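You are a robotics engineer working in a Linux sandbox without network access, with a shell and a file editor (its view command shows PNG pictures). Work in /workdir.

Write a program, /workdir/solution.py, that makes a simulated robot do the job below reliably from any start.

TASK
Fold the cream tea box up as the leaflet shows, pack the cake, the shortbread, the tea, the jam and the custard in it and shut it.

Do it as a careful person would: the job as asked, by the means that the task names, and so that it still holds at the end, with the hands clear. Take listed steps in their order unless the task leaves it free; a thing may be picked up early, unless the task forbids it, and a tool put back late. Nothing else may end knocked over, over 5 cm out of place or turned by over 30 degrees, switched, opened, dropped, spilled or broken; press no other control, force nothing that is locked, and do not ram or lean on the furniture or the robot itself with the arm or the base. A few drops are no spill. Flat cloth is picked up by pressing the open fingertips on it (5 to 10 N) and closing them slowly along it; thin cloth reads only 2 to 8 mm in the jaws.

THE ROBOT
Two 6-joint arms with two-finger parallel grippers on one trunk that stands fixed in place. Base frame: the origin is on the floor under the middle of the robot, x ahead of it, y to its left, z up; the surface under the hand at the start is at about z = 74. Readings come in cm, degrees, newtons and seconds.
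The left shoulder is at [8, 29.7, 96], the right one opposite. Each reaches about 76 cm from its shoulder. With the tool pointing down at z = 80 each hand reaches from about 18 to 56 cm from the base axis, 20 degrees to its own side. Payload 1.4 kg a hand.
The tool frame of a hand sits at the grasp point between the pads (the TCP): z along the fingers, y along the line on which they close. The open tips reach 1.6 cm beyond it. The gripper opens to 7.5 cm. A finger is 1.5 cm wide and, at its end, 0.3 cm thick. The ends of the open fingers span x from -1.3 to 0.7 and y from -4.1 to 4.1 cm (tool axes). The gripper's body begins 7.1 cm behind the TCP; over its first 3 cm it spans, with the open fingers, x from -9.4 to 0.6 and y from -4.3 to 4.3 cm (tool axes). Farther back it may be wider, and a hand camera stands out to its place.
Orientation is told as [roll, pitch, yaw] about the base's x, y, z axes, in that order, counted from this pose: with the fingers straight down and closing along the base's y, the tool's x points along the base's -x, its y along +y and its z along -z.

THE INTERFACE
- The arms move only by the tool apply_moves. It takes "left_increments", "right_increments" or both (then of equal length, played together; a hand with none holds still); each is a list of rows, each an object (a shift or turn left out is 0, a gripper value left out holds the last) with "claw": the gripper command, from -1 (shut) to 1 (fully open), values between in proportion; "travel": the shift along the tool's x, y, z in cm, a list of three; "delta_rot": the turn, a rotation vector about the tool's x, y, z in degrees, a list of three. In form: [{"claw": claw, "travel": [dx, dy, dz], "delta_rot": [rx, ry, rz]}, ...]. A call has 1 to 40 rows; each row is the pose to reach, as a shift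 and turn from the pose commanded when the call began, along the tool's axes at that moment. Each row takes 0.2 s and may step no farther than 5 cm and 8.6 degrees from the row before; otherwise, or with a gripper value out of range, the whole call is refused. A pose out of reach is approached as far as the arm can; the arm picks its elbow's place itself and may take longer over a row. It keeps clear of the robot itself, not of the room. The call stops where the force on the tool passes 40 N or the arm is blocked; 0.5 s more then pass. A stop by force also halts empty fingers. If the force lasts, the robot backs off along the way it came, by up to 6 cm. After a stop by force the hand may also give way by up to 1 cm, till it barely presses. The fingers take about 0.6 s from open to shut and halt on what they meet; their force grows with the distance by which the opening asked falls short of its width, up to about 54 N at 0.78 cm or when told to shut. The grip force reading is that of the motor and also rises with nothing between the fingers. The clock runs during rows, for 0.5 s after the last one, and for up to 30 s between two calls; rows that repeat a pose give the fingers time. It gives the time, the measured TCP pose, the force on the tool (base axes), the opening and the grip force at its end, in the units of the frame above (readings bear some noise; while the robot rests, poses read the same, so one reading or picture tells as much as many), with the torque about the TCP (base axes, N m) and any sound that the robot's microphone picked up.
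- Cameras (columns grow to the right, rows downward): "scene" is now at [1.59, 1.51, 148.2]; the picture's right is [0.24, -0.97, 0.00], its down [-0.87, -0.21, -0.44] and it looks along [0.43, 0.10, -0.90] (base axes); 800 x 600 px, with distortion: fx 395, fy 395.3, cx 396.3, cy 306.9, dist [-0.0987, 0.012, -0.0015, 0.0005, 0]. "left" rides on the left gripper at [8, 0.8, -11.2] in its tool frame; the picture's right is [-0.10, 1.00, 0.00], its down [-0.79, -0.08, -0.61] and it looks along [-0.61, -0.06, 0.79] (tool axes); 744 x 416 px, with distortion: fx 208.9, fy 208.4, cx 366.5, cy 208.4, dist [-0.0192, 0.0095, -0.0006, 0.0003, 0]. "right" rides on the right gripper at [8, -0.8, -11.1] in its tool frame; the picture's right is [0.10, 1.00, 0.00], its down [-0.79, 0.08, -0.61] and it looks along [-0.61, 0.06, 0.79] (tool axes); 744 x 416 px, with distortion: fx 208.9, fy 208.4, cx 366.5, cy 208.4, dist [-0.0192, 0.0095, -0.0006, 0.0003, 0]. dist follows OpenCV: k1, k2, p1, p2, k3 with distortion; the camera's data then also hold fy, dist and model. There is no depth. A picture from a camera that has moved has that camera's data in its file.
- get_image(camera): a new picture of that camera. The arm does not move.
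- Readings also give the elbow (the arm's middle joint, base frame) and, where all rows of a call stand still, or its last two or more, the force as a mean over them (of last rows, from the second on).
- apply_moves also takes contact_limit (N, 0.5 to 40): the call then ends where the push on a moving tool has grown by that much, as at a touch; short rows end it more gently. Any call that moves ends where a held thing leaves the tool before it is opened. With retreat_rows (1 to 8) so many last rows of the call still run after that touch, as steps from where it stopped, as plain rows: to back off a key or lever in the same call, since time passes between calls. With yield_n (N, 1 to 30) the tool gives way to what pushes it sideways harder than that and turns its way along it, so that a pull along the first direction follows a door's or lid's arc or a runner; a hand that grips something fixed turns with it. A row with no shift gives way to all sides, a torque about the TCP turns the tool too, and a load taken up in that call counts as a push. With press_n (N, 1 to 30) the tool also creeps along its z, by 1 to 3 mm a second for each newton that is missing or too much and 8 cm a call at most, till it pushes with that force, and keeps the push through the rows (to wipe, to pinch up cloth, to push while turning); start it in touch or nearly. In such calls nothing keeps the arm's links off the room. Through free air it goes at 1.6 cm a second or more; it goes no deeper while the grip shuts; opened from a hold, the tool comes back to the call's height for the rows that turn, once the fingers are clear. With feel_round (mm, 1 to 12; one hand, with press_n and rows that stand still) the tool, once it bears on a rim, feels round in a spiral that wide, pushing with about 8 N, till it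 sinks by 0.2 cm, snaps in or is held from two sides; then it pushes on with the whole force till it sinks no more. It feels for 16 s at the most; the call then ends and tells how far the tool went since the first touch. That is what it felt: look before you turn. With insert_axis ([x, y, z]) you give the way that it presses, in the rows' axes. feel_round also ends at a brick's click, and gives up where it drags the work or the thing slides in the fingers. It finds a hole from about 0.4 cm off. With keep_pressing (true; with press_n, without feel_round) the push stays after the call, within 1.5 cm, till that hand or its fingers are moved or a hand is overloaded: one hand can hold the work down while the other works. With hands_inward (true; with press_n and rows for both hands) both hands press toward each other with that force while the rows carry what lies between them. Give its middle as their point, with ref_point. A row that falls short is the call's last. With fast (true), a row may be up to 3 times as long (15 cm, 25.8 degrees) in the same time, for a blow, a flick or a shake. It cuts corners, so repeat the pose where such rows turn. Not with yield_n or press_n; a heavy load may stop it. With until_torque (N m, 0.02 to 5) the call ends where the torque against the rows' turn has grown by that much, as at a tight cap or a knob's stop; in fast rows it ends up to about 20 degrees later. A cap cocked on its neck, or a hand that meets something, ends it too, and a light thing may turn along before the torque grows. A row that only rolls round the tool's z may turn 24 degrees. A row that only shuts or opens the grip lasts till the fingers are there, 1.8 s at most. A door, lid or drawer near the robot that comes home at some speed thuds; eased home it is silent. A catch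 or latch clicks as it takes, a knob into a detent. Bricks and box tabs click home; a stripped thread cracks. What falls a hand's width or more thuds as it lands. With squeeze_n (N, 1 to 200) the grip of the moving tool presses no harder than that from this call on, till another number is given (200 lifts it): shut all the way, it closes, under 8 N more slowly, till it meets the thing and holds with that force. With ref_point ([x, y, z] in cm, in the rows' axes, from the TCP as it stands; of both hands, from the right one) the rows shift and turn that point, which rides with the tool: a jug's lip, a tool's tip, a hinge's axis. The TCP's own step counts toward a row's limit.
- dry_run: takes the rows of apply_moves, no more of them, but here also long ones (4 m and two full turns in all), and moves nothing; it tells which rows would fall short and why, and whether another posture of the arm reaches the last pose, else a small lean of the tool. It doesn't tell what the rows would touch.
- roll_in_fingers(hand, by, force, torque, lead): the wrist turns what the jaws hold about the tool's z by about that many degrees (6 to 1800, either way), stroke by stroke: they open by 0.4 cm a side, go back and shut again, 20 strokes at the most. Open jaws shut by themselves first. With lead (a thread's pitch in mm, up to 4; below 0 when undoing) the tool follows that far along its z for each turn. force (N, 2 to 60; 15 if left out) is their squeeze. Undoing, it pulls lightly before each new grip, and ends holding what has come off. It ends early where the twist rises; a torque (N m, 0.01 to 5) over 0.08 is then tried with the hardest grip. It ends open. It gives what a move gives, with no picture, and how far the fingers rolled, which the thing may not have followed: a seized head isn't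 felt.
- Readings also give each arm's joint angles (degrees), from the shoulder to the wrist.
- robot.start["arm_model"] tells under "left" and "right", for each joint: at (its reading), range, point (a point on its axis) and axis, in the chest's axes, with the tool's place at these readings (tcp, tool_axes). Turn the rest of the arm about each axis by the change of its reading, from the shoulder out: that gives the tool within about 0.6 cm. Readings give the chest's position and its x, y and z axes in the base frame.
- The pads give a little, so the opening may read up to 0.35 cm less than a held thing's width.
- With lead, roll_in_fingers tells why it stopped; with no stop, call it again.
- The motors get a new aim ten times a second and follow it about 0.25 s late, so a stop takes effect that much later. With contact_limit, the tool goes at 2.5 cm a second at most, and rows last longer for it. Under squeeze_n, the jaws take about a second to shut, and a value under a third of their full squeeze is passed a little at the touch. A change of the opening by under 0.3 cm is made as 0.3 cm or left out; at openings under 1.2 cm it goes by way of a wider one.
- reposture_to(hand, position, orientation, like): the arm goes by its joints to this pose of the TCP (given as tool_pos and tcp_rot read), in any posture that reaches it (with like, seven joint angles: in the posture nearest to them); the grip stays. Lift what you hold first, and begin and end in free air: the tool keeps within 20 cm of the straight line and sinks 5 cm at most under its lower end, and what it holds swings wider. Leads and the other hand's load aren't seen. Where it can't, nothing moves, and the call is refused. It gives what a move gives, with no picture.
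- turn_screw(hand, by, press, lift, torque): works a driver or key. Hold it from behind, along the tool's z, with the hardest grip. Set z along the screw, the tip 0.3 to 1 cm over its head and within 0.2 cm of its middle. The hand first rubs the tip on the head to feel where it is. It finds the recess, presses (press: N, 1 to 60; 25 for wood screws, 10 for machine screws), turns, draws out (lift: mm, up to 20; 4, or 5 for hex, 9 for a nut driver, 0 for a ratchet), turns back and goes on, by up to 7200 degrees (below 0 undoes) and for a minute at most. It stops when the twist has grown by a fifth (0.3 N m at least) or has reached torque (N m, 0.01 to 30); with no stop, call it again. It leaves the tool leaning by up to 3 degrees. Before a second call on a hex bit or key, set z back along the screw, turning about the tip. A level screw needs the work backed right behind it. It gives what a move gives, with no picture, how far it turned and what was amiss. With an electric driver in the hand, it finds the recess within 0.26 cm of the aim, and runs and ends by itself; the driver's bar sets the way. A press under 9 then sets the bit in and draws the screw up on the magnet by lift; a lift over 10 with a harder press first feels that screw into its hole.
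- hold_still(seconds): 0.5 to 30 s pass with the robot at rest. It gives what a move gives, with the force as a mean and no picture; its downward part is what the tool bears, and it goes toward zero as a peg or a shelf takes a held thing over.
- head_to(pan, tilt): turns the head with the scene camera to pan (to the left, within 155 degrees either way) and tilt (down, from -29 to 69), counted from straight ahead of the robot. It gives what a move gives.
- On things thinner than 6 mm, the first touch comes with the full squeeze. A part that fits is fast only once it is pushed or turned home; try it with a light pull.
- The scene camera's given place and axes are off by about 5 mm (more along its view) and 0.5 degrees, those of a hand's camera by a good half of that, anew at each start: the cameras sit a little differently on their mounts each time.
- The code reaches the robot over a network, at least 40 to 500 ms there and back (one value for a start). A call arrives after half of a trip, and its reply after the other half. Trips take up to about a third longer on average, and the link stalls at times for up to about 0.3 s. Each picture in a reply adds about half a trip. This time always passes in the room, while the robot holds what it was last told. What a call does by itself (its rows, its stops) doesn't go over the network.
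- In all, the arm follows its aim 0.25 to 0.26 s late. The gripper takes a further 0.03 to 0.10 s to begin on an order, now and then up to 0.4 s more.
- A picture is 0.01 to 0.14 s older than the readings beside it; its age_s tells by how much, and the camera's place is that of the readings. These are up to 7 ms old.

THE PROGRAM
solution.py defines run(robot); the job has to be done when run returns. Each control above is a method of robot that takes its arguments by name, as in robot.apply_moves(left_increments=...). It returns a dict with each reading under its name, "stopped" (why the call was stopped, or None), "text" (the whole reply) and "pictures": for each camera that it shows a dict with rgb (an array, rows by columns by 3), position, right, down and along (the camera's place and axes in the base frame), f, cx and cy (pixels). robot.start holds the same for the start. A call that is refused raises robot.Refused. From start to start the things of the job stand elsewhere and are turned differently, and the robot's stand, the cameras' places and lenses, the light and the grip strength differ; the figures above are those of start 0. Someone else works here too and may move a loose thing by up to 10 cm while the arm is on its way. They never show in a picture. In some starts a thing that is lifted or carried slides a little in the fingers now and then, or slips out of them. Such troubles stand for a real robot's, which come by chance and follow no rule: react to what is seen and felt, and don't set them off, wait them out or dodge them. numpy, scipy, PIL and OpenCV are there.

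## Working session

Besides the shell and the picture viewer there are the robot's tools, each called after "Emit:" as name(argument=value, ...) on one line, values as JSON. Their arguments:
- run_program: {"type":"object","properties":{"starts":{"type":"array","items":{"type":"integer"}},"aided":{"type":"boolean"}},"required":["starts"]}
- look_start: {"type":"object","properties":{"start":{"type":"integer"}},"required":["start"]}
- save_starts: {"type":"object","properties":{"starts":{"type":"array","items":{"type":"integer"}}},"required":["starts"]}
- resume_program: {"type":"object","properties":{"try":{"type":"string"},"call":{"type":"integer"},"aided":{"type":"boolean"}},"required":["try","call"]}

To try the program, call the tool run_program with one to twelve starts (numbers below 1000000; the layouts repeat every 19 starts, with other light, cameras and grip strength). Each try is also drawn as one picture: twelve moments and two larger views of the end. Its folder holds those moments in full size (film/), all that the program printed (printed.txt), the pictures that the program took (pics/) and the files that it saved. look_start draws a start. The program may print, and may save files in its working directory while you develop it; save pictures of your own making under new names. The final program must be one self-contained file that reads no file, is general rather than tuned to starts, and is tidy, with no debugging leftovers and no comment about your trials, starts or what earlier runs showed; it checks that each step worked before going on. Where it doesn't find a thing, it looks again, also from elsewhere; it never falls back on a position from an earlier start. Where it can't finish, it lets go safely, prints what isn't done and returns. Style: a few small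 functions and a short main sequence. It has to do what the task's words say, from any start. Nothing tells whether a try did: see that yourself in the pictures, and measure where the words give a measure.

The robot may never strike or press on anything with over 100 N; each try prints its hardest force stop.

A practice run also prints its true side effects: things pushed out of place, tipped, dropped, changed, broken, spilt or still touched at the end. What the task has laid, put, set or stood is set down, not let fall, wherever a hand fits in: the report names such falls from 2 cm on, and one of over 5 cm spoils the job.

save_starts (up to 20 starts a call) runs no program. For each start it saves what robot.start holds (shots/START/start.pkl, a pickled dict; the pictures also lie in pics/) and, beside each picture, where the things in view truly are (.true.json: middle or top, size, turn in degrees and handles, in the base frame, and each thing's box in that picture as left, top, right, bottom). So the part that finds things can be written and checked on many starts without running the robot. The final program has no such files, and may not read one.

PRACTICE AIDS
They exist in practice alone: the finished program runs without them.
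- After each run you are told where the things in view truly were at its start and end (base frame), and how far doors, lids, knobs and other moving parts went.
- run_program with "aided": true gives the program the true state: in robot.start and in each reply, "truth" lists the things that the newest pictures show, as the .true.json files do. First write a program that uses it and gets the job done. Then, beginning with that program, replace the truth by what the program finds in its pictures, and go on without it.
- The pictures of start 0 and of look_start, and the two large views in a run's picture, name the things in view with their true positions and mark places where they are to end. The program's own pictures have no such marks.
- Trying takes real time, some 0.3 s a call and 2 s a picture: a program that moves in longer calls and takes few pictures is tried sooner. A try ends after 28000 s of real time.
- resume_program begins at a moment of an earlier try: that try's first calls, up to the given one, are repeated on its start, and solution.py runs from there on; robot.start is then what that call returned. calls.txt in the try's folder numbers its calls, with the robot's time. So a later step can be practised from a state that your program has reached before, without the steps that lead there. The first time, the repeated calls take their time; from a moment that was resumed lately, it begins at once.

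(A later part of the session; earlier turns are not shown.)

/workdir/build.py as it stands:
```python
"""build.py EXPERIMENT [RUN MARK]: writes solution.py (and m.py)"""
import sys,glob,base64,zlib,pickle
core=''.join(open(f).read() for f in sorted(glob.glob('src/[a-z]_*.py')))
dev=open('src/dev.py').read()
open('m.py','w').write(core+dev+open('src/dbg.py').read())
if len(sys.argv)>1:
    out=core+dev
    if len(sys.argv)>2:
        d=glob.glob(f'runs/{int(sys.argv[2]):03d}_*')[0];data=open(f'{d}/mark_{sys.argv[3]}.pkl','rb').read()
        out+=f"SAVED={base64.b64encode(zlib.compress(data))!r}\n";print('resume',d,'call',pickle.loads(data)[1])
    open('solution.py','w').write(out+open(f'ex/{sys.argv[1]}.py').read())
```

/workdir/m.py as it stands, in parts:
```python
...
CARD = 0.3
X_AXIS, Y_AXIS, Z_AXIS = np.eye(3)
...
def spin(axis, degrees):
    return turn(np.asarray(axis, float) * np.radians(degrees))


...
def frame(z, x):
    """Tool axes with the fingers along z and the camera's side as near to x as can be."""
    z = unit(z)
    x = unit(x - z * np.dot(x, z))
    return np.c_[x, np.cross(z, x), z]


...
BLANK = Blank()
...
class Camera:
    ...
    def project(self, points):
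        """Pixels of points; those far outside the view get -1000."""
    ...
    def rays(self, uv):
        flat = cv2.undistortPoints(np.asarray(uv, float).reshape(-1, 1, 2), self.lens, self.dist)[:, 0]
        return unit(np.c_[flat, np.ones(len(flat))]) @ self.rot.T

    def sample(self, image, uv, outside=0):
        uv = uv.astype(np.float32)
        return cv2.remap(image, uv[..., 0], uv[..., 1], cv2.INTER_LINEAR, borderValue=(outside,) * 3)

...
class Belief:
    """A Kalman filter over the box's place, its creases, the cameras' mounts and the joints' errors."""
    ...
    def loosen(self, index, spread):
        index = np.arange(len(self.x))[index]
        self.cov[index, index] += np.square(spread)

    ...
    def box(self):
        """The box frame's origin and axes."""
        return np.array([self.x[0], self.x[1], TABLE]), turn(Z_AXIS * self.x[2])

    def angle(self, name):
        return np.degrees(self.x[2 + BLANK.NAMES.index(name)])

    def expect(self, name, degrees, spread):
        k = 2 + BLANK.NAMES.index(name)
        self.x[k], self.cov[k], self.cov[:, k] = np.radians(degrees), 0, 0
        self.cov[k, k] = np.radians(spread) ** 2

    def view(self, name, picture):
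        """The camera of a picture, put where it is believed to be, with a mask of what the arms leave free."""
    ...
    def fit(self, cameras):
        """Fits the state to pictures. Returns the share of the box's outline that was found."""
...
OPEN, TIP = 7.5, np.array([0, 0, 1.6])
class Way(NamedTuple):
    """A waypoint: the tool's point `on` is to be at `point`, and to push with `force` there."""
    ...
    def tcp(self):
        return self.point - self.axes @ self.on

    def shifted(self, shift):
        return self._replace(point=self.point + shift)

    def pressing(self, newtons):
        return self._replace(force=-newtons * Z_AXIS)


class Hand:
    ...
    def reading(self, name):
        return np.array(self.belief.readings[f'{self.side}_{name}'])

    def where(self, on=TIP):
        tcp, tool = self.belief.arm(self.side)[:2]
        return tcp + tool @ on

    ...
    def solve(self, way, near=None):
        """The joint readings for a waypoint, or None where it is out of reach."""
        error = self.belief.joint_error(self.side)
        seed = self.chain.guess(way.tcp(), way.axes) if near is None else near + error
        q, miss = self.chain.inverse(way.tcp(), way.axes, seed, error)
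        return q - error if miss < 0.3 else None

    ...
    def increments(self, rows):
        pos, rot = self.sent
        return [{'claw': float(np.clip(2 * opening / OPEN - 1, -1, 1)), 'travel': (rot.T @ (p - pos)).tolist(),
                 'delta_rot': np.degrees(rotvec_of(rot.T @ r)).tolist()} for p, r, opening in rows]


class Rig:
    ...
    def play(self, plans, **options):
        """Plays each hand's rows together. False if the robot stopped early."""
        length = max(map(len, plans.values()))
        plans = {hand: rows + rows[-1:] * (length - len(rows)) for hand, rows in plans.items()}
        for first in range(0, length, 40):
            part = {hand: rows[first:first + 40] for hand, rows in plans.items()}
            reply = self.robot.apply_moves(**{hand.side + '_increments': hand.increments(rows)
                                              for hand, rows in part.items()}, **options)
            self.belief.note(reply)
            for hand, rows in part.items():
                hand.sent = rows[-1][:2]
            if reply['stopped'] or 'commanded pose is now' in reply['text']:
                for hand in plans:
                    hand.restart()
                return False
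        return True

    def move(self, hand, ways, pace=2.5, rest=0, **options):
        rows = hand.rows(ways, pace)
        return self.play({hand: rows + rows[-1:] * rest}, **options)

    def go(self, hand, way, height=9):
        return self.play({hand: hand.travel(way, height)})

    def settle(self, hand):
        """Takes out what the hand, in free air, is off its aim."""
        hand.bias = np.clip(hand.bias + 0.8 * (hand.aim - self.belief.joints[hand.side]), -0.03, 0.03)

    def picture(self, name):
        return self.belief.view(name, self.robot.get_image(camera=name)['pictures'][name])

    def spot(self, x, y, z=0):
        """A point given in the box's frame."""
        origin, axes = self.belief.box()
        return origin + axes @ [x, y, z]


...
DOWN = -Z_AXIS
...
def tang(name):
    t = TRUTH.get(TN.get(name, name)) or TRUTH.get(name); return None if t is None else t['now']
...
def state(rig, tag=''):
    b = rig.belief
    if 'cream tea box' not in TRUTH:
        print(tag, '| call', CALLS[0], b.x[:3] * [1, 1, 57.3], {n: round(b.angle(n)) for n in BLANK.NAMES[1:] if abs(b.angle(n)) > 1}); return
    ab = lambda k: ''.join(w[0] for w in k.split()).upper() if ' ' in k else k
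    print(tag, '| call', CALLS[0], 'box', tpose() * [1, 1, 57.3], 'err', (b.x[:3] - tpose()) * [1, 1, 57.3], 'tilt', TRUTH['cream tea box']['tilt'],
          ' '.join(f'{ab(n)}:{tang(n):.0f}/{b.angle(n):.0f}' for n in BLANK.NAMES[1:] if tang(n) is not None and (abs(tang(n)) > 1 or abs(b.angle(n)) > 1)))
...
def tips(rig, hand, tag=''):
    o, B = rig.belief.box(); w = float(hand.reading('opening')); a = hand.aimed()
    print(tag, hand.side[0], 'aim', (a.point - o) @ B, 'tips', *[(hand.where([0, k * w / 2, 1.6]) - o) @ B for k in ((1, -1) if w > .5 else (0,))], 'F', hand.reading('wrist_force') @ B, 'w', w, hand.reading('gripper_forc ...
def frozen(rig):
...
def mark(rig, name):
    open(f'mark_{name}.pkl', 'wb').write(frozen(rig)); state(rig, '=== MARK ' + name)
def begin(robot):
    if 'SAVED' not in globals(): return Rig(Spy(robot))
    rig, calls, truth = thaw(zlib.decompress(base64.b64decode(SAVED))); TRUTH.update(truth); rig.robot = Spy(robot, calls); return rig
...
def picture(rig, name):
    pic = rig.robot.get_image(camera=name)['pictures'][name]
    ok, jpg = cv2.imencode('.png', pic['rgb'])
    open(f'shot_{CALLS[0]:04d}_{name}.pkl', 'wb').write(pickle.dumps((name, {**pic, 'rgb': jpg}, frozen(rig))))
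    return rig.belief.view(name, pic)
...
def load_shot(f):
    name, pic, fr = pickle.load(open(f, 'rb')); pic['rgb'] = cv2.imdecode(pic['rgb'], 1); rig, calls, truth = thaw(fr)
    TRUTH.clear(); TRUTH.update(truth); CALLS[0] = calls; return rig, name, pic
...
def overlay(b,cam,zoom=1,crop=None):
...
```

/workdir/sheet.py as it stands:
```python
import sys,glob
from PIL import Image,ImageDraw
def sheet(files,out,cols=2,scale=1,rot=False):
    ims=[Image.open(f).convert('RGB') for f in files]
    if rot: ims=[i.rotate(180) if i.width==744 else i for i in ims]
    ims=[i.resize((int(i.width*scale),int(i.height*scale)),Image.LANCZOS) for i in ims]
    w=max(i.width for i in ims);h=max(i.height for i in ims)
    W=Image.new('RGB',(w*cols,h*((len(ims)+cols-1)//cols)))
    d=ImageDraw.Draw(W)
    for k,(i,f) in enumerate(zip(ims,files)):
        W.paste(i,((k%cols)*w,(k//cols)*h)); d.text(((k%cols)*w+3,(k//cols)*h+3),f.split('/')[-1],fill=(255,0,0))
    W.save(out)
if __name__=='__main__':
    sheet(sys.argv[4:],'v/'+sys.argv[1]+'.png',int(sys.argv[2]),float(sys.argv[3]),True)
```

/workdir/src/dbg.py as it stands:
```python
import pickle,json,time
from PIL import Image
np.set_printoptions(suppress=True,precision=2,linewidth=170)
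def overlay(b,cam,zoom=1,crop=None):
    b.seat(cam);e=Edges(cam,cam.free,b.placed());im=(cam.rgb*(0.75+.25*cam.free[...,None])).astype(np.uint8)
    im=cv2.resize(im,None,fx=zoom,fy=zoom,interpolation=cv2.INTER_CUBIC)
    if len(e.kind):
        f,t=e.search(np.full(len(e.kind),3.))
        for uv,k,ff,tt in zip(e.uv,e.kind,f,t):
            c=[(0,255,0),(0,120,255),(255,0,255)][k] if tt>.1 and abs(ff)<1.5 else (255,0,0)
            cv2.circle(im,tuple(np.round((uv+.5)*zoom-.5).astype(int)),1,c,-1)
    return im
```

Emit:
run_program(starts=[9], aided=true)

```text
start 9: the program ran to its end; ended at 56 s after 27 calls; force stops 0; side effects: none; picture: runs/017_start9/film.png
truly, at the start (base frame, cm): cream tea box middle [39.3, -10.7, 74.1], turned 177.0 degrees; cake middle [24.3, 31.7, 75.2], turned 40.0 degrees; cream tea box inside top [39.3, -10.8, 74.3], turned 177.0 degrees; shortbread middle [30.7, 14.3, 75.0], turned -126.0 degrees; tea middle [47.9, 35.7, 74.9], turned -82.0 degrees; jam middle [53.3, 17.2, 75.0], turned -121.0 degrees; custard middle [43.6, 19.3, 75.2], turned 138.0 degrees; cream tea box right front ear middle [27.6, 0.7, 74.1], turned to -0.0 degrees (shut 90.0, open 0.0); cream tea box right side middle [27.0, -10.0, 74.1], turned to 0.0 degrees (shut 90.0, open 0.0); cream tea box front wall middle [39.9, 0.1, 74.1], turned to -0.0 degrees (shut 90.0, open 0.0); cream tea box wall top middle [40.1, 3.1, 74.1], turned to -0.0 degrees (shut 90.0, open 0.0); cream tea box right back ear middle [26.4, -20.7, 74.1], turned to 0.0 degrees (shut 90.0, open 0.0); cream tea box inner wall middle [40.2, 6.1, 74.1], turned to -0.0 degrees (shut 90.0, open 0.0); cream tea box back wall middle [38.7, -21.5, 74.1],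 turned to -0.0 degrees (shut 90.0, open 0.0); cream tea box left front ear middle [52.2, -0.6, 74.1], turned to -0.0 degrees (shut 90.0, open 0.0); cream tea box left side middle [51.6, -11.4, 74.1], turned to 0.0 degrees (shut 90.0, open 0.0)
truly, at the end (base frame, cm): cream tea box middle [39.3, -10.7, 74.1], turned 177.0 degrees; cake middle [24.3, 31.7, 75.2], turned 40.0 degrees; cream tea box inside top [39.3, -10.8, 74.3], turned 177.0 degrees; shortbread middle [30.7, 14.3, 75.0], turned -126.0 degrees; tea middle [47.9, 35.7, 74.9], turned -82.0 degrees; jam middle [53.3, 17.2, 75.0], turned -121.0 degrees; custard middle [43.6, 19.3, 75.2], turned 138.0 degrees; cream tea box right lid wing middle [26.9, -31.5, 74.1], turned to 0.0 degrees (shut 90.0, open 0.0); cream tea box lid flap middle [37.6, -41.6, 74.1], turned to 0.0 degrees (shut 90.0, open 0.0); cream tea box lid middle [38.1, -31.8, 74.1], turned to 0.0 degrees (shut 90.0, open 0.0); cream tea box right back ear middle [26.4, -20.7, 74.1], turned to 0.0 degrees (shut 90.0, open 0.0); cream tea box back wall middle [38.7, -21.5, 74.1], turned to -0.0 degrees (shut 90.0, open 0.0); cream tea box left lid wing middle [49.3, -32.7, 74.1], turned to 0.0 degrees (shut 90.0, open 0.0)
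truly, parts that move: cream tea box right front ear turns from 90 (shut) to 0 (open) degrees: -0 at the start, -0 to -0 on the way, -0 at the end; cream tea box right side turns from 90 (shut) to 0 (open) degrees: 0 at the start, 0 to 0 on the way, 0 at the end; cream tea box front wall turns from 90 (shut) to 0 (open) degrees: -0 at the start, -0 to -0 on the way, -0 at the end; cream tea box wall top turns from 90 (shut) to 0 (open) degrees: -0 at the start, -0 to -0 on the way, -0 at the end; cream tea box right back ear turns from 90 (shut) to 0 (open) degrees: 0 at the start, 0 to 0 on the way, 0 at the end; cream tea box inner wall turns from 90 (shut) to 0 (open) degrees: -0 at the start, -0 to -0 on the way, -0 at the end; cream tea box back wall turns from 90 (shut) to 0 (open) degrees: -0 at the start, -0 to -0 on the way, -0 at the end; cream tea box left front ear turns from 90 (shut) to 0 (open) degrees: -0 at the start, -0 to -0 on the way, -0 at the end
scene 0.88205564 0.9585253456221198
 | call 4 box [ 39.3 -10.7  -3. ] err [ 0.24  0.07 -0.33] tilt 0 
view 0.7967479674796748 [-0.03 -0.36  0.21 -2.29 -0.22  0.58] [ 39.92 -10.5   -0.06]
view 0.9384615384615385 [ 0.04 -0.61  0.36 -2.19 -0.61  0.7 ] [ 40.01 -10.55  -0.05]
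view 0.9210526315789473 [-0.11 -0.36  0.07 -2.4  -0.59  0.3 ] [ 40.28 -10.56  -0.05]
view 0.8452380952380952 [-0.26  0.3  -0.17 -2.76 -0.35  0.4 ] [ 40.43 -10.57  -0.05]
view 0.9864864864864865 [-0.4   0.28  0.27 -2.86 -0.04  0.37] [ 40.35 -10.59  -0.05]
view 0.8738738738738738 [ 0.01 -0.02  0.48 -3.14  0.09  0.54] [ 40.28 -10.47  -0.05]
 | call 17 box [ 39.3 -10.7  -3. ] err [ 0.98  0.23 -0.05] tilt 0 
view 0.958904109589041 [-0.73  0.9  -0.28  0.32 -0.08 -3.39] [ 40.04 -10.13  -0.04]
view 0.8333333333333334 [-1.42  0.89 -0.37  0.96 -0.41 -3.74] [ 40.08 -10.22  -0.05]
view 0.9722222222222222 [-1.52  0.83 -0.57  0.75 -0.31 -3.55] [39.92 -9.96 -0.04]
view 0.7704918032786885 [-1.61  1.11 -0.06  0.91 -0.2  -3.88] [39.88 -9.93 -0.04]
=== MARK cal | call 27 box [ 39.3 -10.7  -3. ] err [0.58 0.77 0.76] tilt 0
```

```bash
cd /workdir; ls runs/017_start9 runs/017_start9/pics | head -50; cat > ov.py <<'E'
"""ov.py RUN cols zoom [calls...]: refit saved shots and draw overlays"""
from m import *
import sys,glob
d=glob.glob(f'runs/{int(sys.argv[1]):03d}_*')[0];cols=int(sys.argv[2]);z=float(sys.argv[3]);want=[int(a) for a in sys.argv[4:]]
tiles=[]
for f in sorted(glob.glob(d+'/shot_*.pkl')):
    if want and int(f.split('_')[-2]) not in want: continue
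    rig,name,pic=load_shot(f);cam=rig.belief.view(name,pic);q=rig.belief.fit([cam]);im=overlay(rig.belief,cam)
    if name=='scene': im=im[92:508,28:772].copy()
    cv2.putText(im,f.split('/')[-1][5:-4]+f' {q:.2f}',(5,20),0,.6,(255,255,0),2);tiles.append(cv2.resize(im,None,fx=z,fy=z,interpolation=cv2.INTER_AREA));state(rig,f[-18:])
while len(tiles)%cols: tiles.append(tiles[0]*0)
Image.fromarray(np.vstack([np.hstack(tiles[i:i+cols]) for i in range(0,len(tiles),cols)])).save('v/a.png')
E
python3 ov.py 17 3 .7 >/dev/null
```

```text
runs/017_start9:
calls.txt
film
film.png
mark_cal.pkl
pics
printed.txt
shot_0004_scene.pkl
shot_0006_right.pkl
shot_0008_right.pkl
shot_0010_right.pkl
shot_0012_right.pkl
shot_0014_right.pkl
shot_0016_right.pkl
shot_0019_left.pkl
shot_0021_left.pkl
shot_0023_left.pkl
shot_0025_left.pkl
shot_0027_scene.pkl
solution.py

runs/017_start9/pics:
000_left.json
000_left.png
000_right.json
000_right.png
000_scene.json
000_scene.png
005_scene.json
005_scene.png
007_right.json
007_right.png
010_right.json
010_right.png
013_right.json
013_right.png
015_right.json
015_right.png
018_right.json
018_right.png
020_right.json
020_right.png
025_left.json
025_left.png
027_left.json
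027_left.png
030_left.json
030_left.png
032_left.json
032_left.png
```

View /workdir/v/a.png

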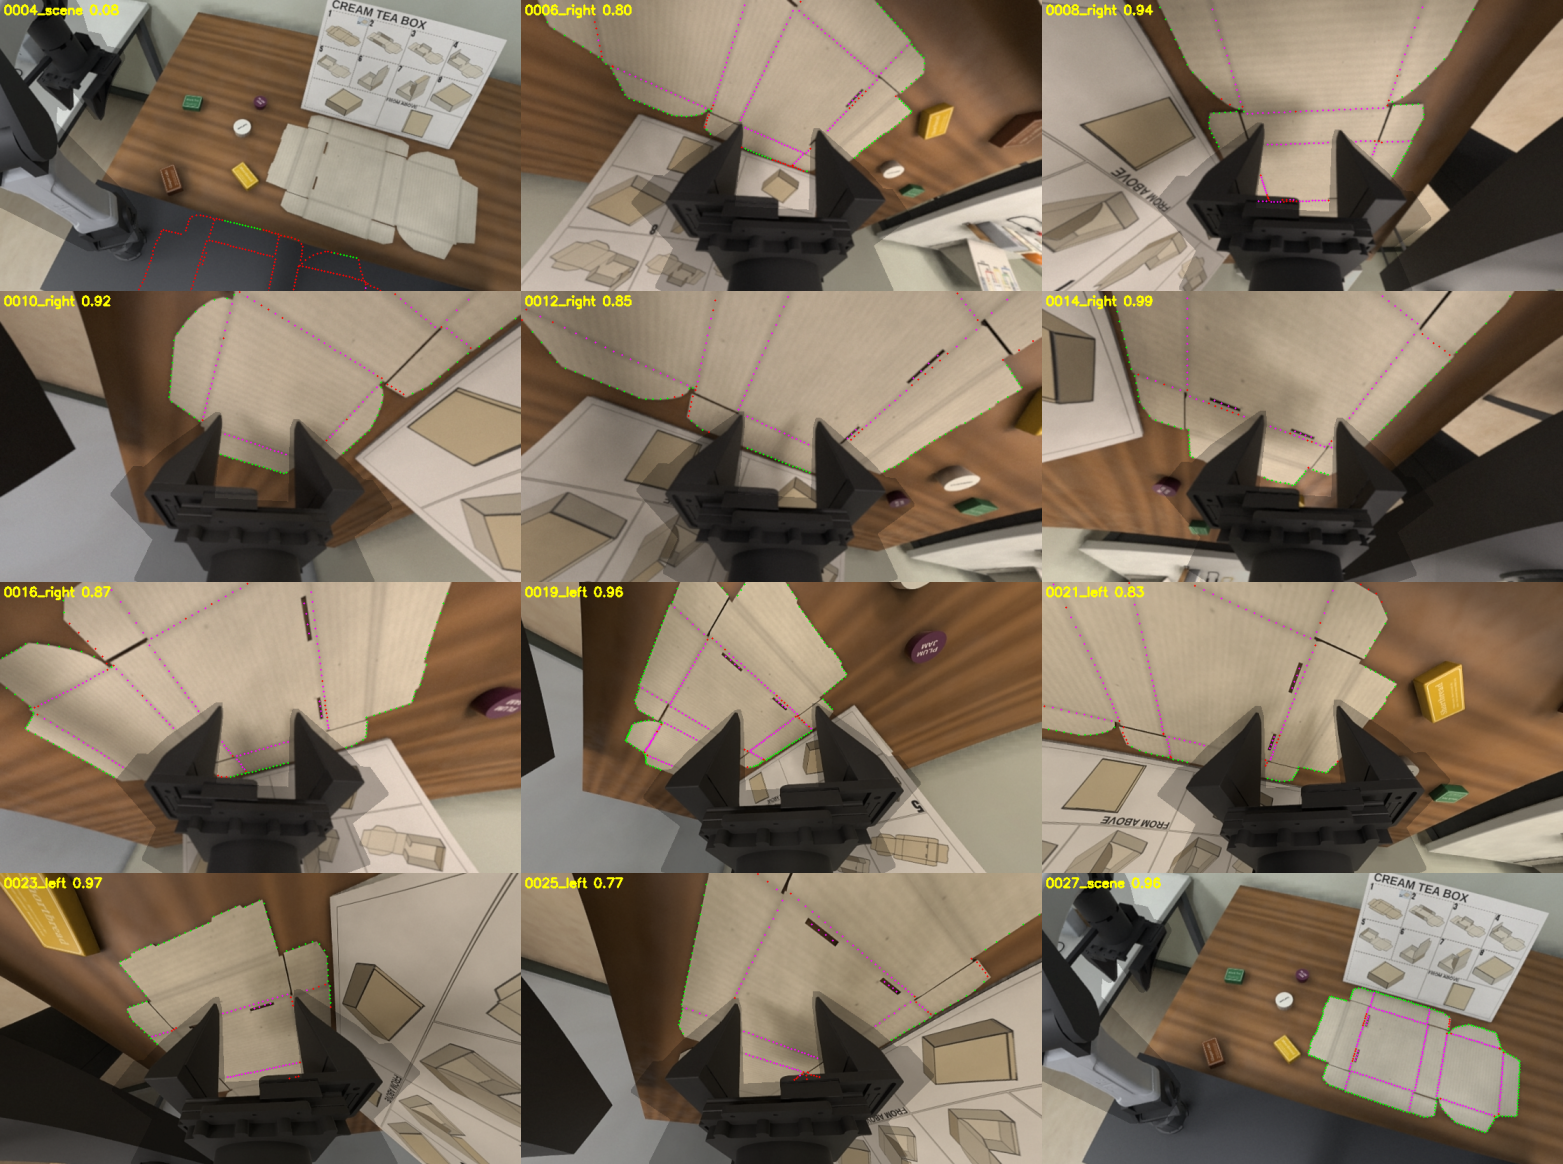

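```bash
cd /workdir; cat > t7.py <<'E'
from m import *
def cam(f):
    rig,name,pic=load_shot(f'runs/017_start9/shot_{f}.pkl');c=rig.belief.view(name,pic);rig.belief.fit([c]);return c
a,b=cam('0023_left'),cam('0027_scene')
def tri(obs):
    A=0;B=0
    for c,uv in obs:
        r=c.rays([uv])[0];P=np.eye(3)-np.outer(r,r);A=A+P;B=B+P@c.eye
    return np.linalg.solve(A,B)
print(tri([(a,(411,34)),(b,(461,248))]))
for uv in((461,248),(698,302),(495,88),(748,147)):
    r=b.rays([uv])[0];print(uv,[(z,(b.eye+r*(z-b.eye[2])/r[2])[:2]) for z in(74,90,100)])
Image.fromarray(b.rgb).save('v/a.png')
E
python3 t7.py; python3 sheet.py a 3 .5 runs/017_start9/film/*; ls runs/017_start9/film
```

```text
[51.27  6.84 79.87]
(461, 248) [(74, array([55.79,  5.85])), (90, array([44.1,  5. ])), (100, array([36.8 ,  4.46]))]
(698, 302) [(74, array([ 58.11, -41.27])), (90, array([ 45.92, -31.95])), (100, array([ 38.31, -26.12]))]
(495, 88) [(74, array([107.44,   9.41])), (90, array([84.6 ,  7.79])), (100, array([70.32,  6.77]))]
(748, 147) [(74, array([108.6 , -55.29])), (90, array([ 85.51, -42.94])), (100, array([ 71.08, -35.22]))]
00_0s.png
01_5s.png
02_6s.png
03_12s.png
04_18s.png
05_26s.png
06_31s.png
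07_39s.png
08_48s.png
09_56s.png
10_56s.png
11_56s.png
```

View /workdir/runs/017_start9/film.png

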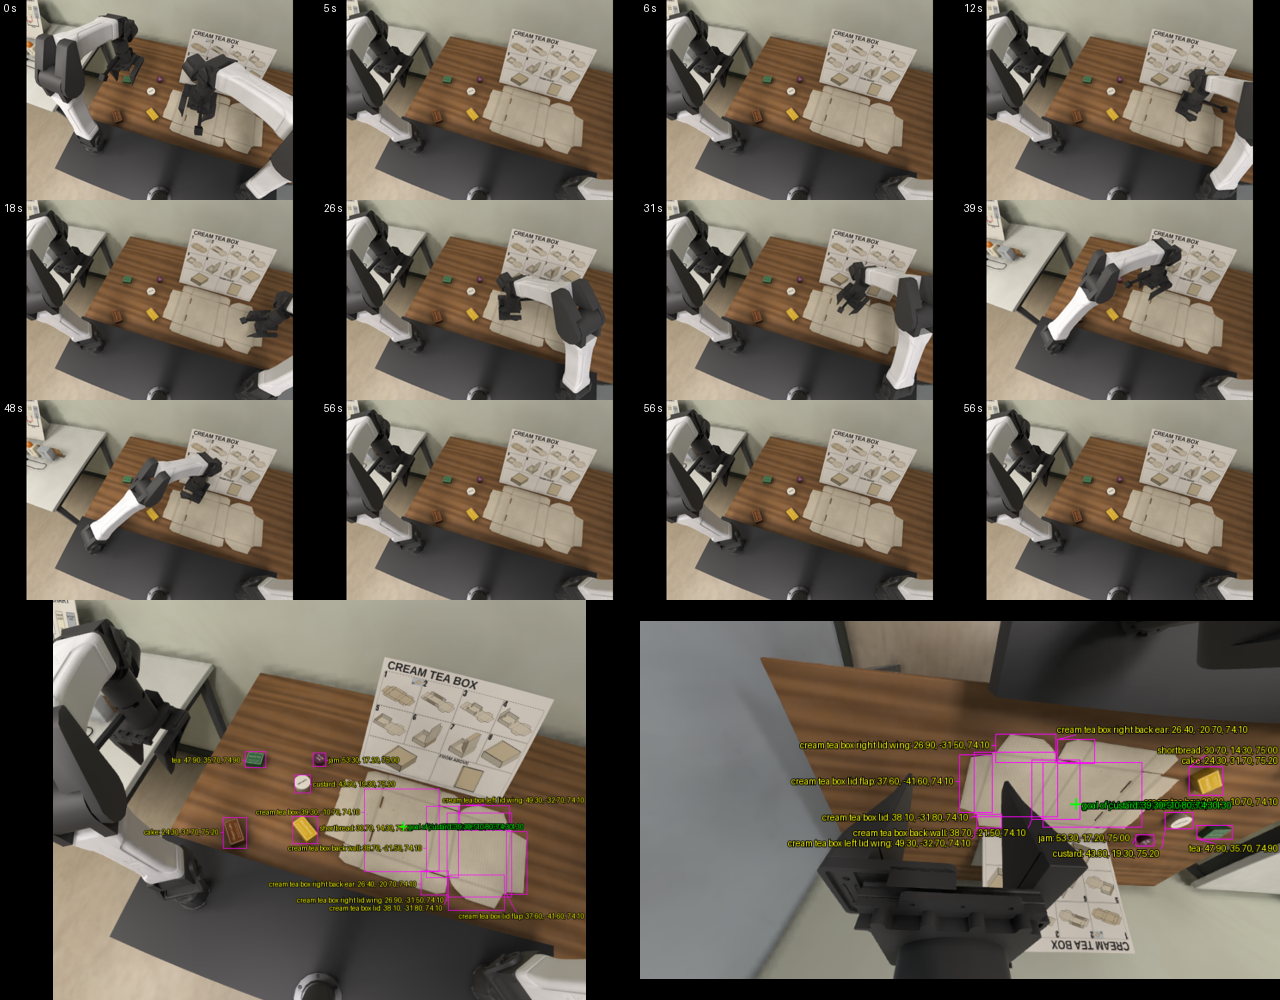

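```bash
cd /workdir; cat > t7.py <<'E'
from m import *
def cam(f):
    rig,name,pic=load_shot(f'runs/017_start9/shot_{f}.pkl');c=rig.belief.view(name,pic);rig.belief.fit([c]);return c
tiles=[]
for f in('0027_scene','0023_left','0010_right','0021_left'):
    c=cam(f);x,y=np.mgrid[85:25:-.2,25:-55:-.2]
    im=c.sample(c.rgb,c.project(np.stack([x,y,np.full(x.shape,74.)],-1))).copy()
    for xx in(50,60,70): cv2.line(im,(0,int((85-xx)/.2)),(400,int((85-xx)/.2)),(0,255,255),1)
    tiles.append(im)
Image.fromarray(np.vstack([np.hstack(tiles[:2]),np.hstack(tiles[2:])])).save('v/a.png')
E
python3 t7.py
```

```text
(no output)
```

View /workdir/v/a.png

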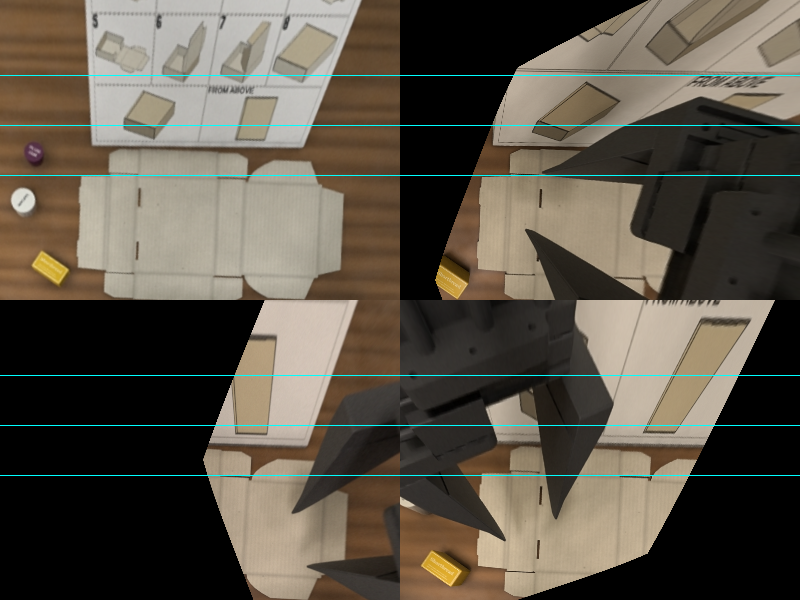

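```bash
cd /workdir; cat > ex/e2.py <<'E'
def probe(rig, hand, y, heading, opening):
    w = Way(np.array([33, y, 74.]), frame(DOWN, spin(Z_AXIS, heading) @ X_AXIS))
    rows = [(w.shifted(-.5 * k * X_AXIS).tcp(), w.axes, opening) for k in range(38)]
    hi = w.shifted(12 * Z_AXIS)
    r = rig.robot.dry_run(**{hand.side + '_increments': hand.increments([(hi.tcp(), hi.axes, opening)] + rows)})
    print(hand.side, y, heading, r['text'][:330].replace('\n', ' / '))

def stroke(rig, hand, name, along, side, tilt=35, press=22, grip=10):
    _, point, out, outline = BLANK.PANELS[name]
    L = ((np.array(outline) - point) @ out).max() if name != 'inner' else 4.97
    B = rig.belief.box()[1]; u = B @ [*out, 0]; side = B @ [*side, 0]
    crease = rig.spot(*(np.array(point) + along), CARD / 2)
    t0 = np.radians(rig.belief.angle(name)); flat = t0 < .1
    d = min(OPEN - L * np.cos(t0) - .8, 5.5)
    I = crease - d * u + Z_AXIS * CARD / 2
    Q = lambda rho: frame(u * np.sin(rho) + DOWN * np.cos(rho), side)
    f = -np.sign(Q(0)[:, 1] @ u)
    def pose(rho, w, cw=None, F=press): return Way(I, Q(rho), w if cw is None else cw, np.array([0, f * w / 2, 1.6])).pressing(F)
    def show(t):
        w = float(hand.reading('opening')); a = [hand.where([0, k * f * w / 2, 1.6]) - rig.spot(*(np.array(point) + along)) for k in (1, -1)]
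        print('  ', t, 'in', np.array([a[0] @ u, a[0][2]]), 'out', np.array([a[1] @ u, a[1][2]]), 'F', hand.reading('wrist_force'), 'w', w, hand.reading('gripper_force'), end=' '); state(rig)
    r0 = -.04 if flat else 0
    rig.go(hand, pose(r0, OPEN, F=0).shifted(1.2 * Z_AXIS), 2 + L * np.sin(t0)); rig.settle(hand); show(f'hover d={d:.2f}')
    def both(w, cw): return Way(I + u * (w / 2 - 1), Q(r0), cw, np.array([0, f, 1.6])).pressing(24)
    rig.move(hand, [pose(r0, OPEN, F=0), both(OPEN, OPEN) if flat else pose(r0, OPEN)], 1, 1); show('down')
    w0 = d + L * np.cos(t0)
    if flat: rig.move(hand, [both(w0 - .6, w0 - .7)], 1, 2, squeeze_n=35)
    else: rig.move(hand, [pose(0, w0, w0 - .5)], 1, 2, squeeze_n=grip)
    show('shut')
    e0 = np.arctan2(L * np.sin(t0), w0) - r0; ways = []; t = t0
    while True:
        t += np.radians(5); e = np.array([d + L * np.cos(t), L * np.sin(t) - (.3 if flat else 0)])
        rho = np.arctan2(e[1], e[0]) - (0 if flat else e0)
        if rho > np.radians(tilt): break
        w = e @ [np.cos(rho), np.sin(rho)]; last = rho, t
        ways.append(pose(rho, w, w - 1))
    rho, t = last
    rig.move(hand, ways, 1.5, 1, squeeze_n=grip); show(f'roll {np.degrees(rho):.0f} th {np.degrees(t):.0f}')
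    if not flat:
        ts = np.arange(t, rho + np.radians(85), np.radians(10))
        ws = d * np.cos(rho) + L * np.cos(ts - rho) + .3
        for k in range(1, len(ws), 2):
            rig.move(hand, [pose(rho, w, w - .6) for w in ws[k:k + 2]], 1.5, 1); w = float(hand.reading('opening')); show(f'slide th {np.degrees(ts[k:k+2][-1]):.0f}')
            if w > ws[k:k + 2][-1] + .5: break
    rig.move(hand, [pose(rho, OPEN)], 1.5, 1); show('open')
    rig.move(hand, [pose(0, OPEN, F=0).shifted(.5 * Z_AXIS)], 1.5)
    rig.move(hand, [pose(0, OPEN, F=0).shifted(6.5 * Z_AXIS)]); rig.picture(hand.side); show('up')

def run(robot):
    rig = begin(robot); R = rig.right
    for y in (-35, -13):
        for heading in (-90, -120, -60, 180): probe(rig, R, y, heading, OPEN)
    probe(rig, R, -13, -90, 0)
    for k in range(4):
        stroke(rig, R, 'right side', (0, -1), (0, -1))
        cam = rig.picture('right'); rig.belief.loosen(Belief.POSE, [.7, .7, .03]); rig.belief.expect('right side', tang('right side'), 1); print(rig.belief.fit([cam])); state(rig)
    mark(rig, 'side')
E
python3 build.py e2 17 cal
```

```text
resume runs/017_start9 call 27
```

Emit:
resume_program(try="runs/017_start9", call=27, aided=true)

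```text
start 9: the program ran to its end; ended at 118 s after 52 calls; force stops 0; side effects: none; picture: runs/018_start9/film.png
truly, at the start (base frame, cm): cream tea box middle [39.3, -10.7, 74.1], turned 177.0 degrees; cake middle [24.3, 31.7, 75.2], turned 40.0 degrees; cream tea box inside top [39.3, -10.8, 74.3], turned 177.0 degrees; shortbread middle [30.7, 14.3, 75.0], turned -126.0 degrees; tea middle [47.9, 35.7, 74.9], turned -82.0 degrees; jam middle [53.3, 17.2, 75.0], turned -121.0 degrees; custard middle [43.6, 19.3, 75.2], turned 138.0 degrees; cream tea box right front ear middle [27.6, 0.7, 74.1], turned to -0.0 degrees (shut 90.0, open 0.0); cream tea box right side middle [27.0, -10.0, 74.1], turned to 0.0 degrees (shut 90.0, open 0.0); cream tea box front wall middle [39.9, 0.1, 74.1], turned to -0.0 degrees (shut 90.0, open 0.0); cream tea box wall top middle [40.1, 3.1, 74.1], turned to -0.0 degrees (shut 90.0, open 0.0); cream tea box right back ear middle [26.4, -20.7, 74.1], turned to 0.0 degrees (shut 90.0, open 0.0); cream tea box inner wall middle [40.2, 6.1, 74.1], turned to -0.0 degrees (shut 90.0, open 0.0); cream tea box back wall middle [38.7, -21.5, 74.1], turned to -0.0 degrees (shut 90.0, open 0.0); cream tea box left front ear middle [52.2, -0.6, 74.1], turned to -0.0 degrees (shut 90.0, open 0.0); cream tea box left side middle [51.6, -11.4, 74.1], turned to 0.0 degrees (shut 90.0, open 0.0)
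truly, at the end (base frame, cm): cream tea box middle [40.9, -10.6, 74.2], turned 177.0 degrees; cake middle [24.3, 31.7, 75.2], turned 40.0 degrees; cream tea box inside top [40.9, -10.8, 74.3], turned 177.0 degrees; shortbread middle [30.7, 14.3, 75.0], turned -126.0 degrees; tea middle [47.9, 35.7, 74.9], turned -82.0 degrees; jam middle [53.3, 17.2, 75.0], turned -121.0 degrees; custard middle [43.6, 19.3, 75.2], turned 138.0 degrees; cream tea box right side middle [29.1, -10.1, 75.8], turned to 37.5 degrees (shut 90.0, open 0.0); cream tea box right back ear middle [28.6, -20.8, 75.8], turned to 0.0 degrees (shut 90.0, open 0.0); cream tea box right front ear middle [29.6, 0.7, 75.8], turned to 0.0 degrees (shut 90.0, open 0.0); cream tea box back wall middle [40.4, -21.4, 74.2], turned to -0.0 degrees (shut 90.0, open 0.0); cream tea box front wall middle [41.4, 0.2, 74.2], turned to 0.0 degrees (shut 90.0, open 0.0); cream tea box wall top middle [41.5, 3.2, 74.2], turned to -0.0 degrees (shut 90.0, open 0.0); cream tea box right lid wing middle [28.6, -31.5, 74.2], turned to 0.0 degrees (shut 90.0, open 0.0); cream tea box inner wall middle [41.6, 6.1, 74.2], turned to -0.0 degrees (shut 90.0, open 0.0); cream tea box lid middle [39.9, -31.7, 74.1], turned to 0.0 degrees (shut 90.0, open 0.0)
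truly, parts that move: cream tea box right front ear turns from 90 (shut) to 0 (open) degrees: -0 at the start, -0 to -0 on the way, 0 at the end; cream tea box right side turns from 90 (shut) to 0 (open) degrees: 0 at the start, 0 to 76.9 on the way, 37.5 at the end; cream tea box front wall turns from 90 (shut) to 0 (open) degrees: -0 at the start, -0 to 0.2 on the way, 0 at the end; cream tea box wall top turns from 90 (shut) to 0 (open) degrees: -0 at the start, -0 to -0 on the way, -0 at the end; cream tea box right back ear turns from 90 (shut) to 0 (open) degrees: 0 at the start, 0 to 0 on the way, 0 at the end; cream tea box inner wall turns from 90 (shut) to 0 (open) degrees: -0 at the start, -0 to -0 on the way, -0 at the end; cream tea box back wall turns from 90 (shut) to 0 (open) degrees: -0 at the start, -0 to 0.1 on the way, -0 at the end; cream tea box left front ear turns from 90 (shut) to 0 (open) degrees: -0 at the start, -0 to -0 on the way, -0 at the end
61 1.03] tilt 0 RS:22/23
   down in [-1.47 -0.05] out [6.   0.02] F [-1.8  1.2 23.7] w 7.47 0.0  | call 59 box [ 39.6 -10.6  -3. ] err [0.47 0.61 1.03] tilt 0 RS:22/23
   shut in [-1.46  0.01] out [5.03 0.06] F [-3.2  1.2 20.4] w 6.49 11.0  | call 60 box [ 39.5 -10.6  -3. ] err [0.57 0.61 1.03] tilt 0 RS:22/23
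   roll 31 th 63 in [-1.07  0.16] out [3.36 2.95] F [-2.3 -0.6 16.8] w 5.24 2.5  | call 61 box [ 39.9 -10.6  -3. ] err [0.17 0.61 1.03] tilt 0 RS:60/23
   slide th 83 in [-0.7   0.19] out [3.18 2.76] F [-4.3  0.9 18.1] w 4.65 3.7  | call 62 box [ 40.3 -10.6  -3. ] err [-0.23  0.61  1.03] tilt 0 RS:56/23
   slide th 103 in [-0.72  0.16] out [3.05 2.8 ] F [-3.4  0.8 18.4] w 4.6 9.9  | call 63 box [ 40.3 -10.6  -3. ] err [-0.23  0.61  1.03] tilt 0 RS:58/23
   open in [-0.65  0.16] out [5.48 4.31] F [ 4.8  1.9 17.1] w 7.41 0.0  | call 64 box [ 40.3 -10.6  -3. ] err [-0.23  0.61  1.03] tilt 0 RS:29/23
   up in [-2.57  7.06] out [4.93 6.91] F [ 0.8 -0.5 -2. ] w 7.5 0.1  | call 67 box [ 40.3 -10.7  -3. ] err [-0.23  0.71  1.03] tilt 0 RS:29/23
0.6344086021505376
 | call 68 box [ 40.3 -10.7  -3. ] err [0.56 0.67 0.78] tilt 0 RS:29/29
   hover d=2.05 in [-1.97  1.53] out [5.53 1.54] F [-0.4  0.2  1.4] w 7.5 0.0  | call 69 box [ 40.3 -10.7  -3. ] err [0.56 0.67 0.78] tilt 0 RS:29/29
   down in [-1.83 -0.11] out [ 5.64 -0.05] F [-1.1  1.7 23.6] w 7.47 0.2  | call 70 box [ 40.3 -10.7  -3. ] err [0.56 0.67 0.78] tilt 0 RS:29/29
   shut in [-1.98  0.01] out [4.78 0.06] F [-3.7  1.8 19.9] w 6.76 8.1  | call 71 box [ 40.2 -10.6  -3. ] err [0.66 0.57 0.78] tilt 0 RS:29/29
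   roll 34 th 74 in [-1.4  0.2] out [2.52 3.04] F [-0.6  0.2 15.9] w 4.85 3.2  | call 72 box [ 40.5 -10.6  -3. ] err [0.36 0.57 0.78] tilt 0 RS:77/29
   slide th 94 in [-0.61  0.19] out [2.77 2.84] F [-5.2 -0.5 16.7] w 4.3 8.1  | call 73 box [ 40.8 -10.6  -3. ] err [0.06 0.57 0.78] tilt 0 RS:70/29
   slide th 114 in [-0.62  0.16] out [2.71 2.88] F [-5.5 -0.1 19. ] w 4.3 8.3  | call 74 box [ 40.8 -10.6  -3. ] err [0.06 0.57 0.78] tilt 0 RS:71/29
   open in [-0.49  0.17] out [5.3  4.71] F [ 3.1  0.6 15.4] w 7.36 0.1  | call 75 box [ 40.8 -10.6  -3. ] err [0.06 0.57 0.78] tilt 0 RS:38/29
   up in [-2.87  6.96] out [4.59 6.81] F [ 0.7 -1.1 -3.1] w 7.47 0.1  | call 78 box [ 40.9 -10.6  -3. ] err [-0.04  0.57  0.78] tilt 0 RS:38/29
0.6236559139784946
 | call 79 box [ 40.9 -10.6  -3. ] err [0.59 0.6  1.46] tilt 0 RS:38/38
=== MARK side | call 79 box [ 40.9 -10.6  -3. ] err [0.59 0.6  1.46] tilt 0 RS:38/38
```

```bash
cd /workdir; head -32 runs/018_start9/printed.txt | cut -c1-400 | sed 's/| call.*tilt 0//'
```

```text
right -35 -90 right hand would fall short: row 24, 25, 26, 27, 28, 29, 30, 31, 32, 33, 34, 35, 36, 37, 38, 39 (row 24: the arm would meet the robot's body; short by 0.6 cm and 0.0 degrees; no clear posture reaches the last pose from here)
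right -35 -120 right hand would fall short: row 25, 26, 27, 28, 29, 30, 31, 32, 33, 34, 35, 36, 37, 38, 39 (row 25: the arm would meet the robot's body; short by 0.6 cm and 0.0 degrees; no clear posture reaches the last pose from here)
right -35 -60 right hand would fall short: row 1, 2, 3, 4, 5, 6, 7, 8, 9, 10, 11, 12, 13, 14, 15, 16, 17, 18, 19, 20, 21, 22, 23, 24, 25, 26, 27, 28, 29, 30, 31, 32, 33, 34, 35, 36, 37, 38, 39 (row 1: joint 6 at its end (1 is at the shoulder); short by 0.8 cm and 5.0 degrees; no clear posture reaches the last pose from here)
right -35 180 right hand would fall short: row 29, 30, 31, 32, 33, 34, 35, 36, 37, 38, 39 (row 29: the arm would meet the robot's body; short by 0.7 cm and 0.0 degrees; no clear posture reaches the last pose from here)
right -13 -90 right hand would fall short: row 24, 25, 26, 27, 28, 29, 30, 31, 32, 33, 34, 35, 36, 37, 38, 39 (row 24: the arm would meet the robot's body; short by 0.6 cm and 0.0 degrees; no clear posture reaches the last pose from here)
right -13 -120 right hand would fall short: row 25, 26, 27, 28, 29, 30, 31, 32, 33, 34, 35, 36, 37, 38, 39 (row 25: the arm would meet the robot's body; short by 0.6 cm and 0.0 degrees; no clear posture reaches the last pose from here)
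right -13 -60 right hand would fall short: row 16, 17, 18, 19, 20, 21, 22, 23, 24, 25, 26, 27, 28, 29, 30, 31, 32, 33, 34, 35, 36, 37, 38, 39 (row 16: the arm would meet the robot's body; short by 0.3 cm and 0.0 degrees; no clear posture reaches the last pose from here)
right -13 180 right hand would fall short: row 35, 36, 37, 38, 39 (row 35: the arm would meet the robot's body; short by 0.5 cm and 0.0 degrees; no clear posture reaches the last pose from here)
right -13 -90 right hand would fall short: row 24, 25, 26, 27, 28, 29, 30, 31, 32, 33, 34, 35, 36, 37, 38, 39 (row 24: the arm would meet the robot's body; short by 0.6 cm and 0.0 degrees; no clear posture reaches the last pose from here)
   hover d=1.38 in [-1.04  1.88] out [6.46 1.58] F [-0.8  0.   1.9] w 7.5 0.0   
   down in [-0.81 -0.  ] out [ 6.66 -0.22] F [-0.5  3.1 19. ] w 7.47 0.1   
   shut in [-0.48 -0.01] out [ 5.62 -0.1 ] F [-6.8  2.3 20.7] w 6.1 6.1   RS:1/-0
   roll 34 th 45 in [-0.21  0.11] out [4.04 3.25] F [-2.7  0.  16.8] w 5.29 0.1   RS:11/-0
   open in [-0.15  0.14] out [5.72 4.62] F [ 4.6  1.6 15.1] w 7.38 0.1   RS:11/-0
   up in [-2.1   7.07] out [5.37 6.97] F [ 0.8 -0.8 -2.1] w 7.47 0.0   RS:11/-0
0.9354838709677419
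  RS:11/11
   hover d=1.48 in [-1.42  1.62] out [6.05 1.68] F [ 0.6 -0.8  2.2] w 7.47 0.0   RS:11/11
   down in [-1.46 -0.01] out [ 6.01 -0.06] F [-1.1  0.6 23. ] w 7.47 0.1   RS:11/11
   shut in [-1.47 -0.02] out [ 5.27 -0.08] F [-3.7 -0.2 18.8] w 6.74 10.3   RS:12/11
   roll 32 th 51 in [-0.91  0.14] out [3.49 2.98] F [-1.1 -0.2 16.8] w 5.24 0.6   RS:45/11
   slide th 71 in [-0.92  0.11] out [3.33 2.89] F [-3.  -0.4 17.6] w 5.08 0.1   RS:22/11
   slide th 91 in [-0.78  0.11] out [2.17 2.06] F [-2.1  0.4 17.7] w 3.54 0.0   RS:22/11
   slide th 111 in [-0.77  0.12] out [0.94 1.25] F [-2.1 -0.9 17.4] w 2.05 0.0   RS:22/11
   open in [-0.56  0.13] out [5.56 4.31] F [ 4.5  2.3 16.8] w 7.41 0.1   RS:22/11
   up in [-2.26  6.94] out [5.24 6.8 ] F [ 0.2 -1.7 -2.1] w 7.5 0.1   RS:22/11
0.75
  RS:22/23
   hover d=1.79 in [-1.89  1.45] out [5.61 1.42] F [-0.7  0.5  2. ] w 7.5 0.0   RS:22/23
   down in [-1.47 -0.05] out [6.   0.02] F [-1.8  1.2 23.7] w 7.47 0.0   RS:22/23
   shut in [-1.46  0.01] out [5.03 0.06] F [-3.2  1.2 20.4] w 6.49 11.0   RS:22/23
   roll 31 th 63 in [-1.07  0.16] out [3.36 2.95] F [-2.3 -0.6 16.8] w 5.24 2.5   RS:60/23
```

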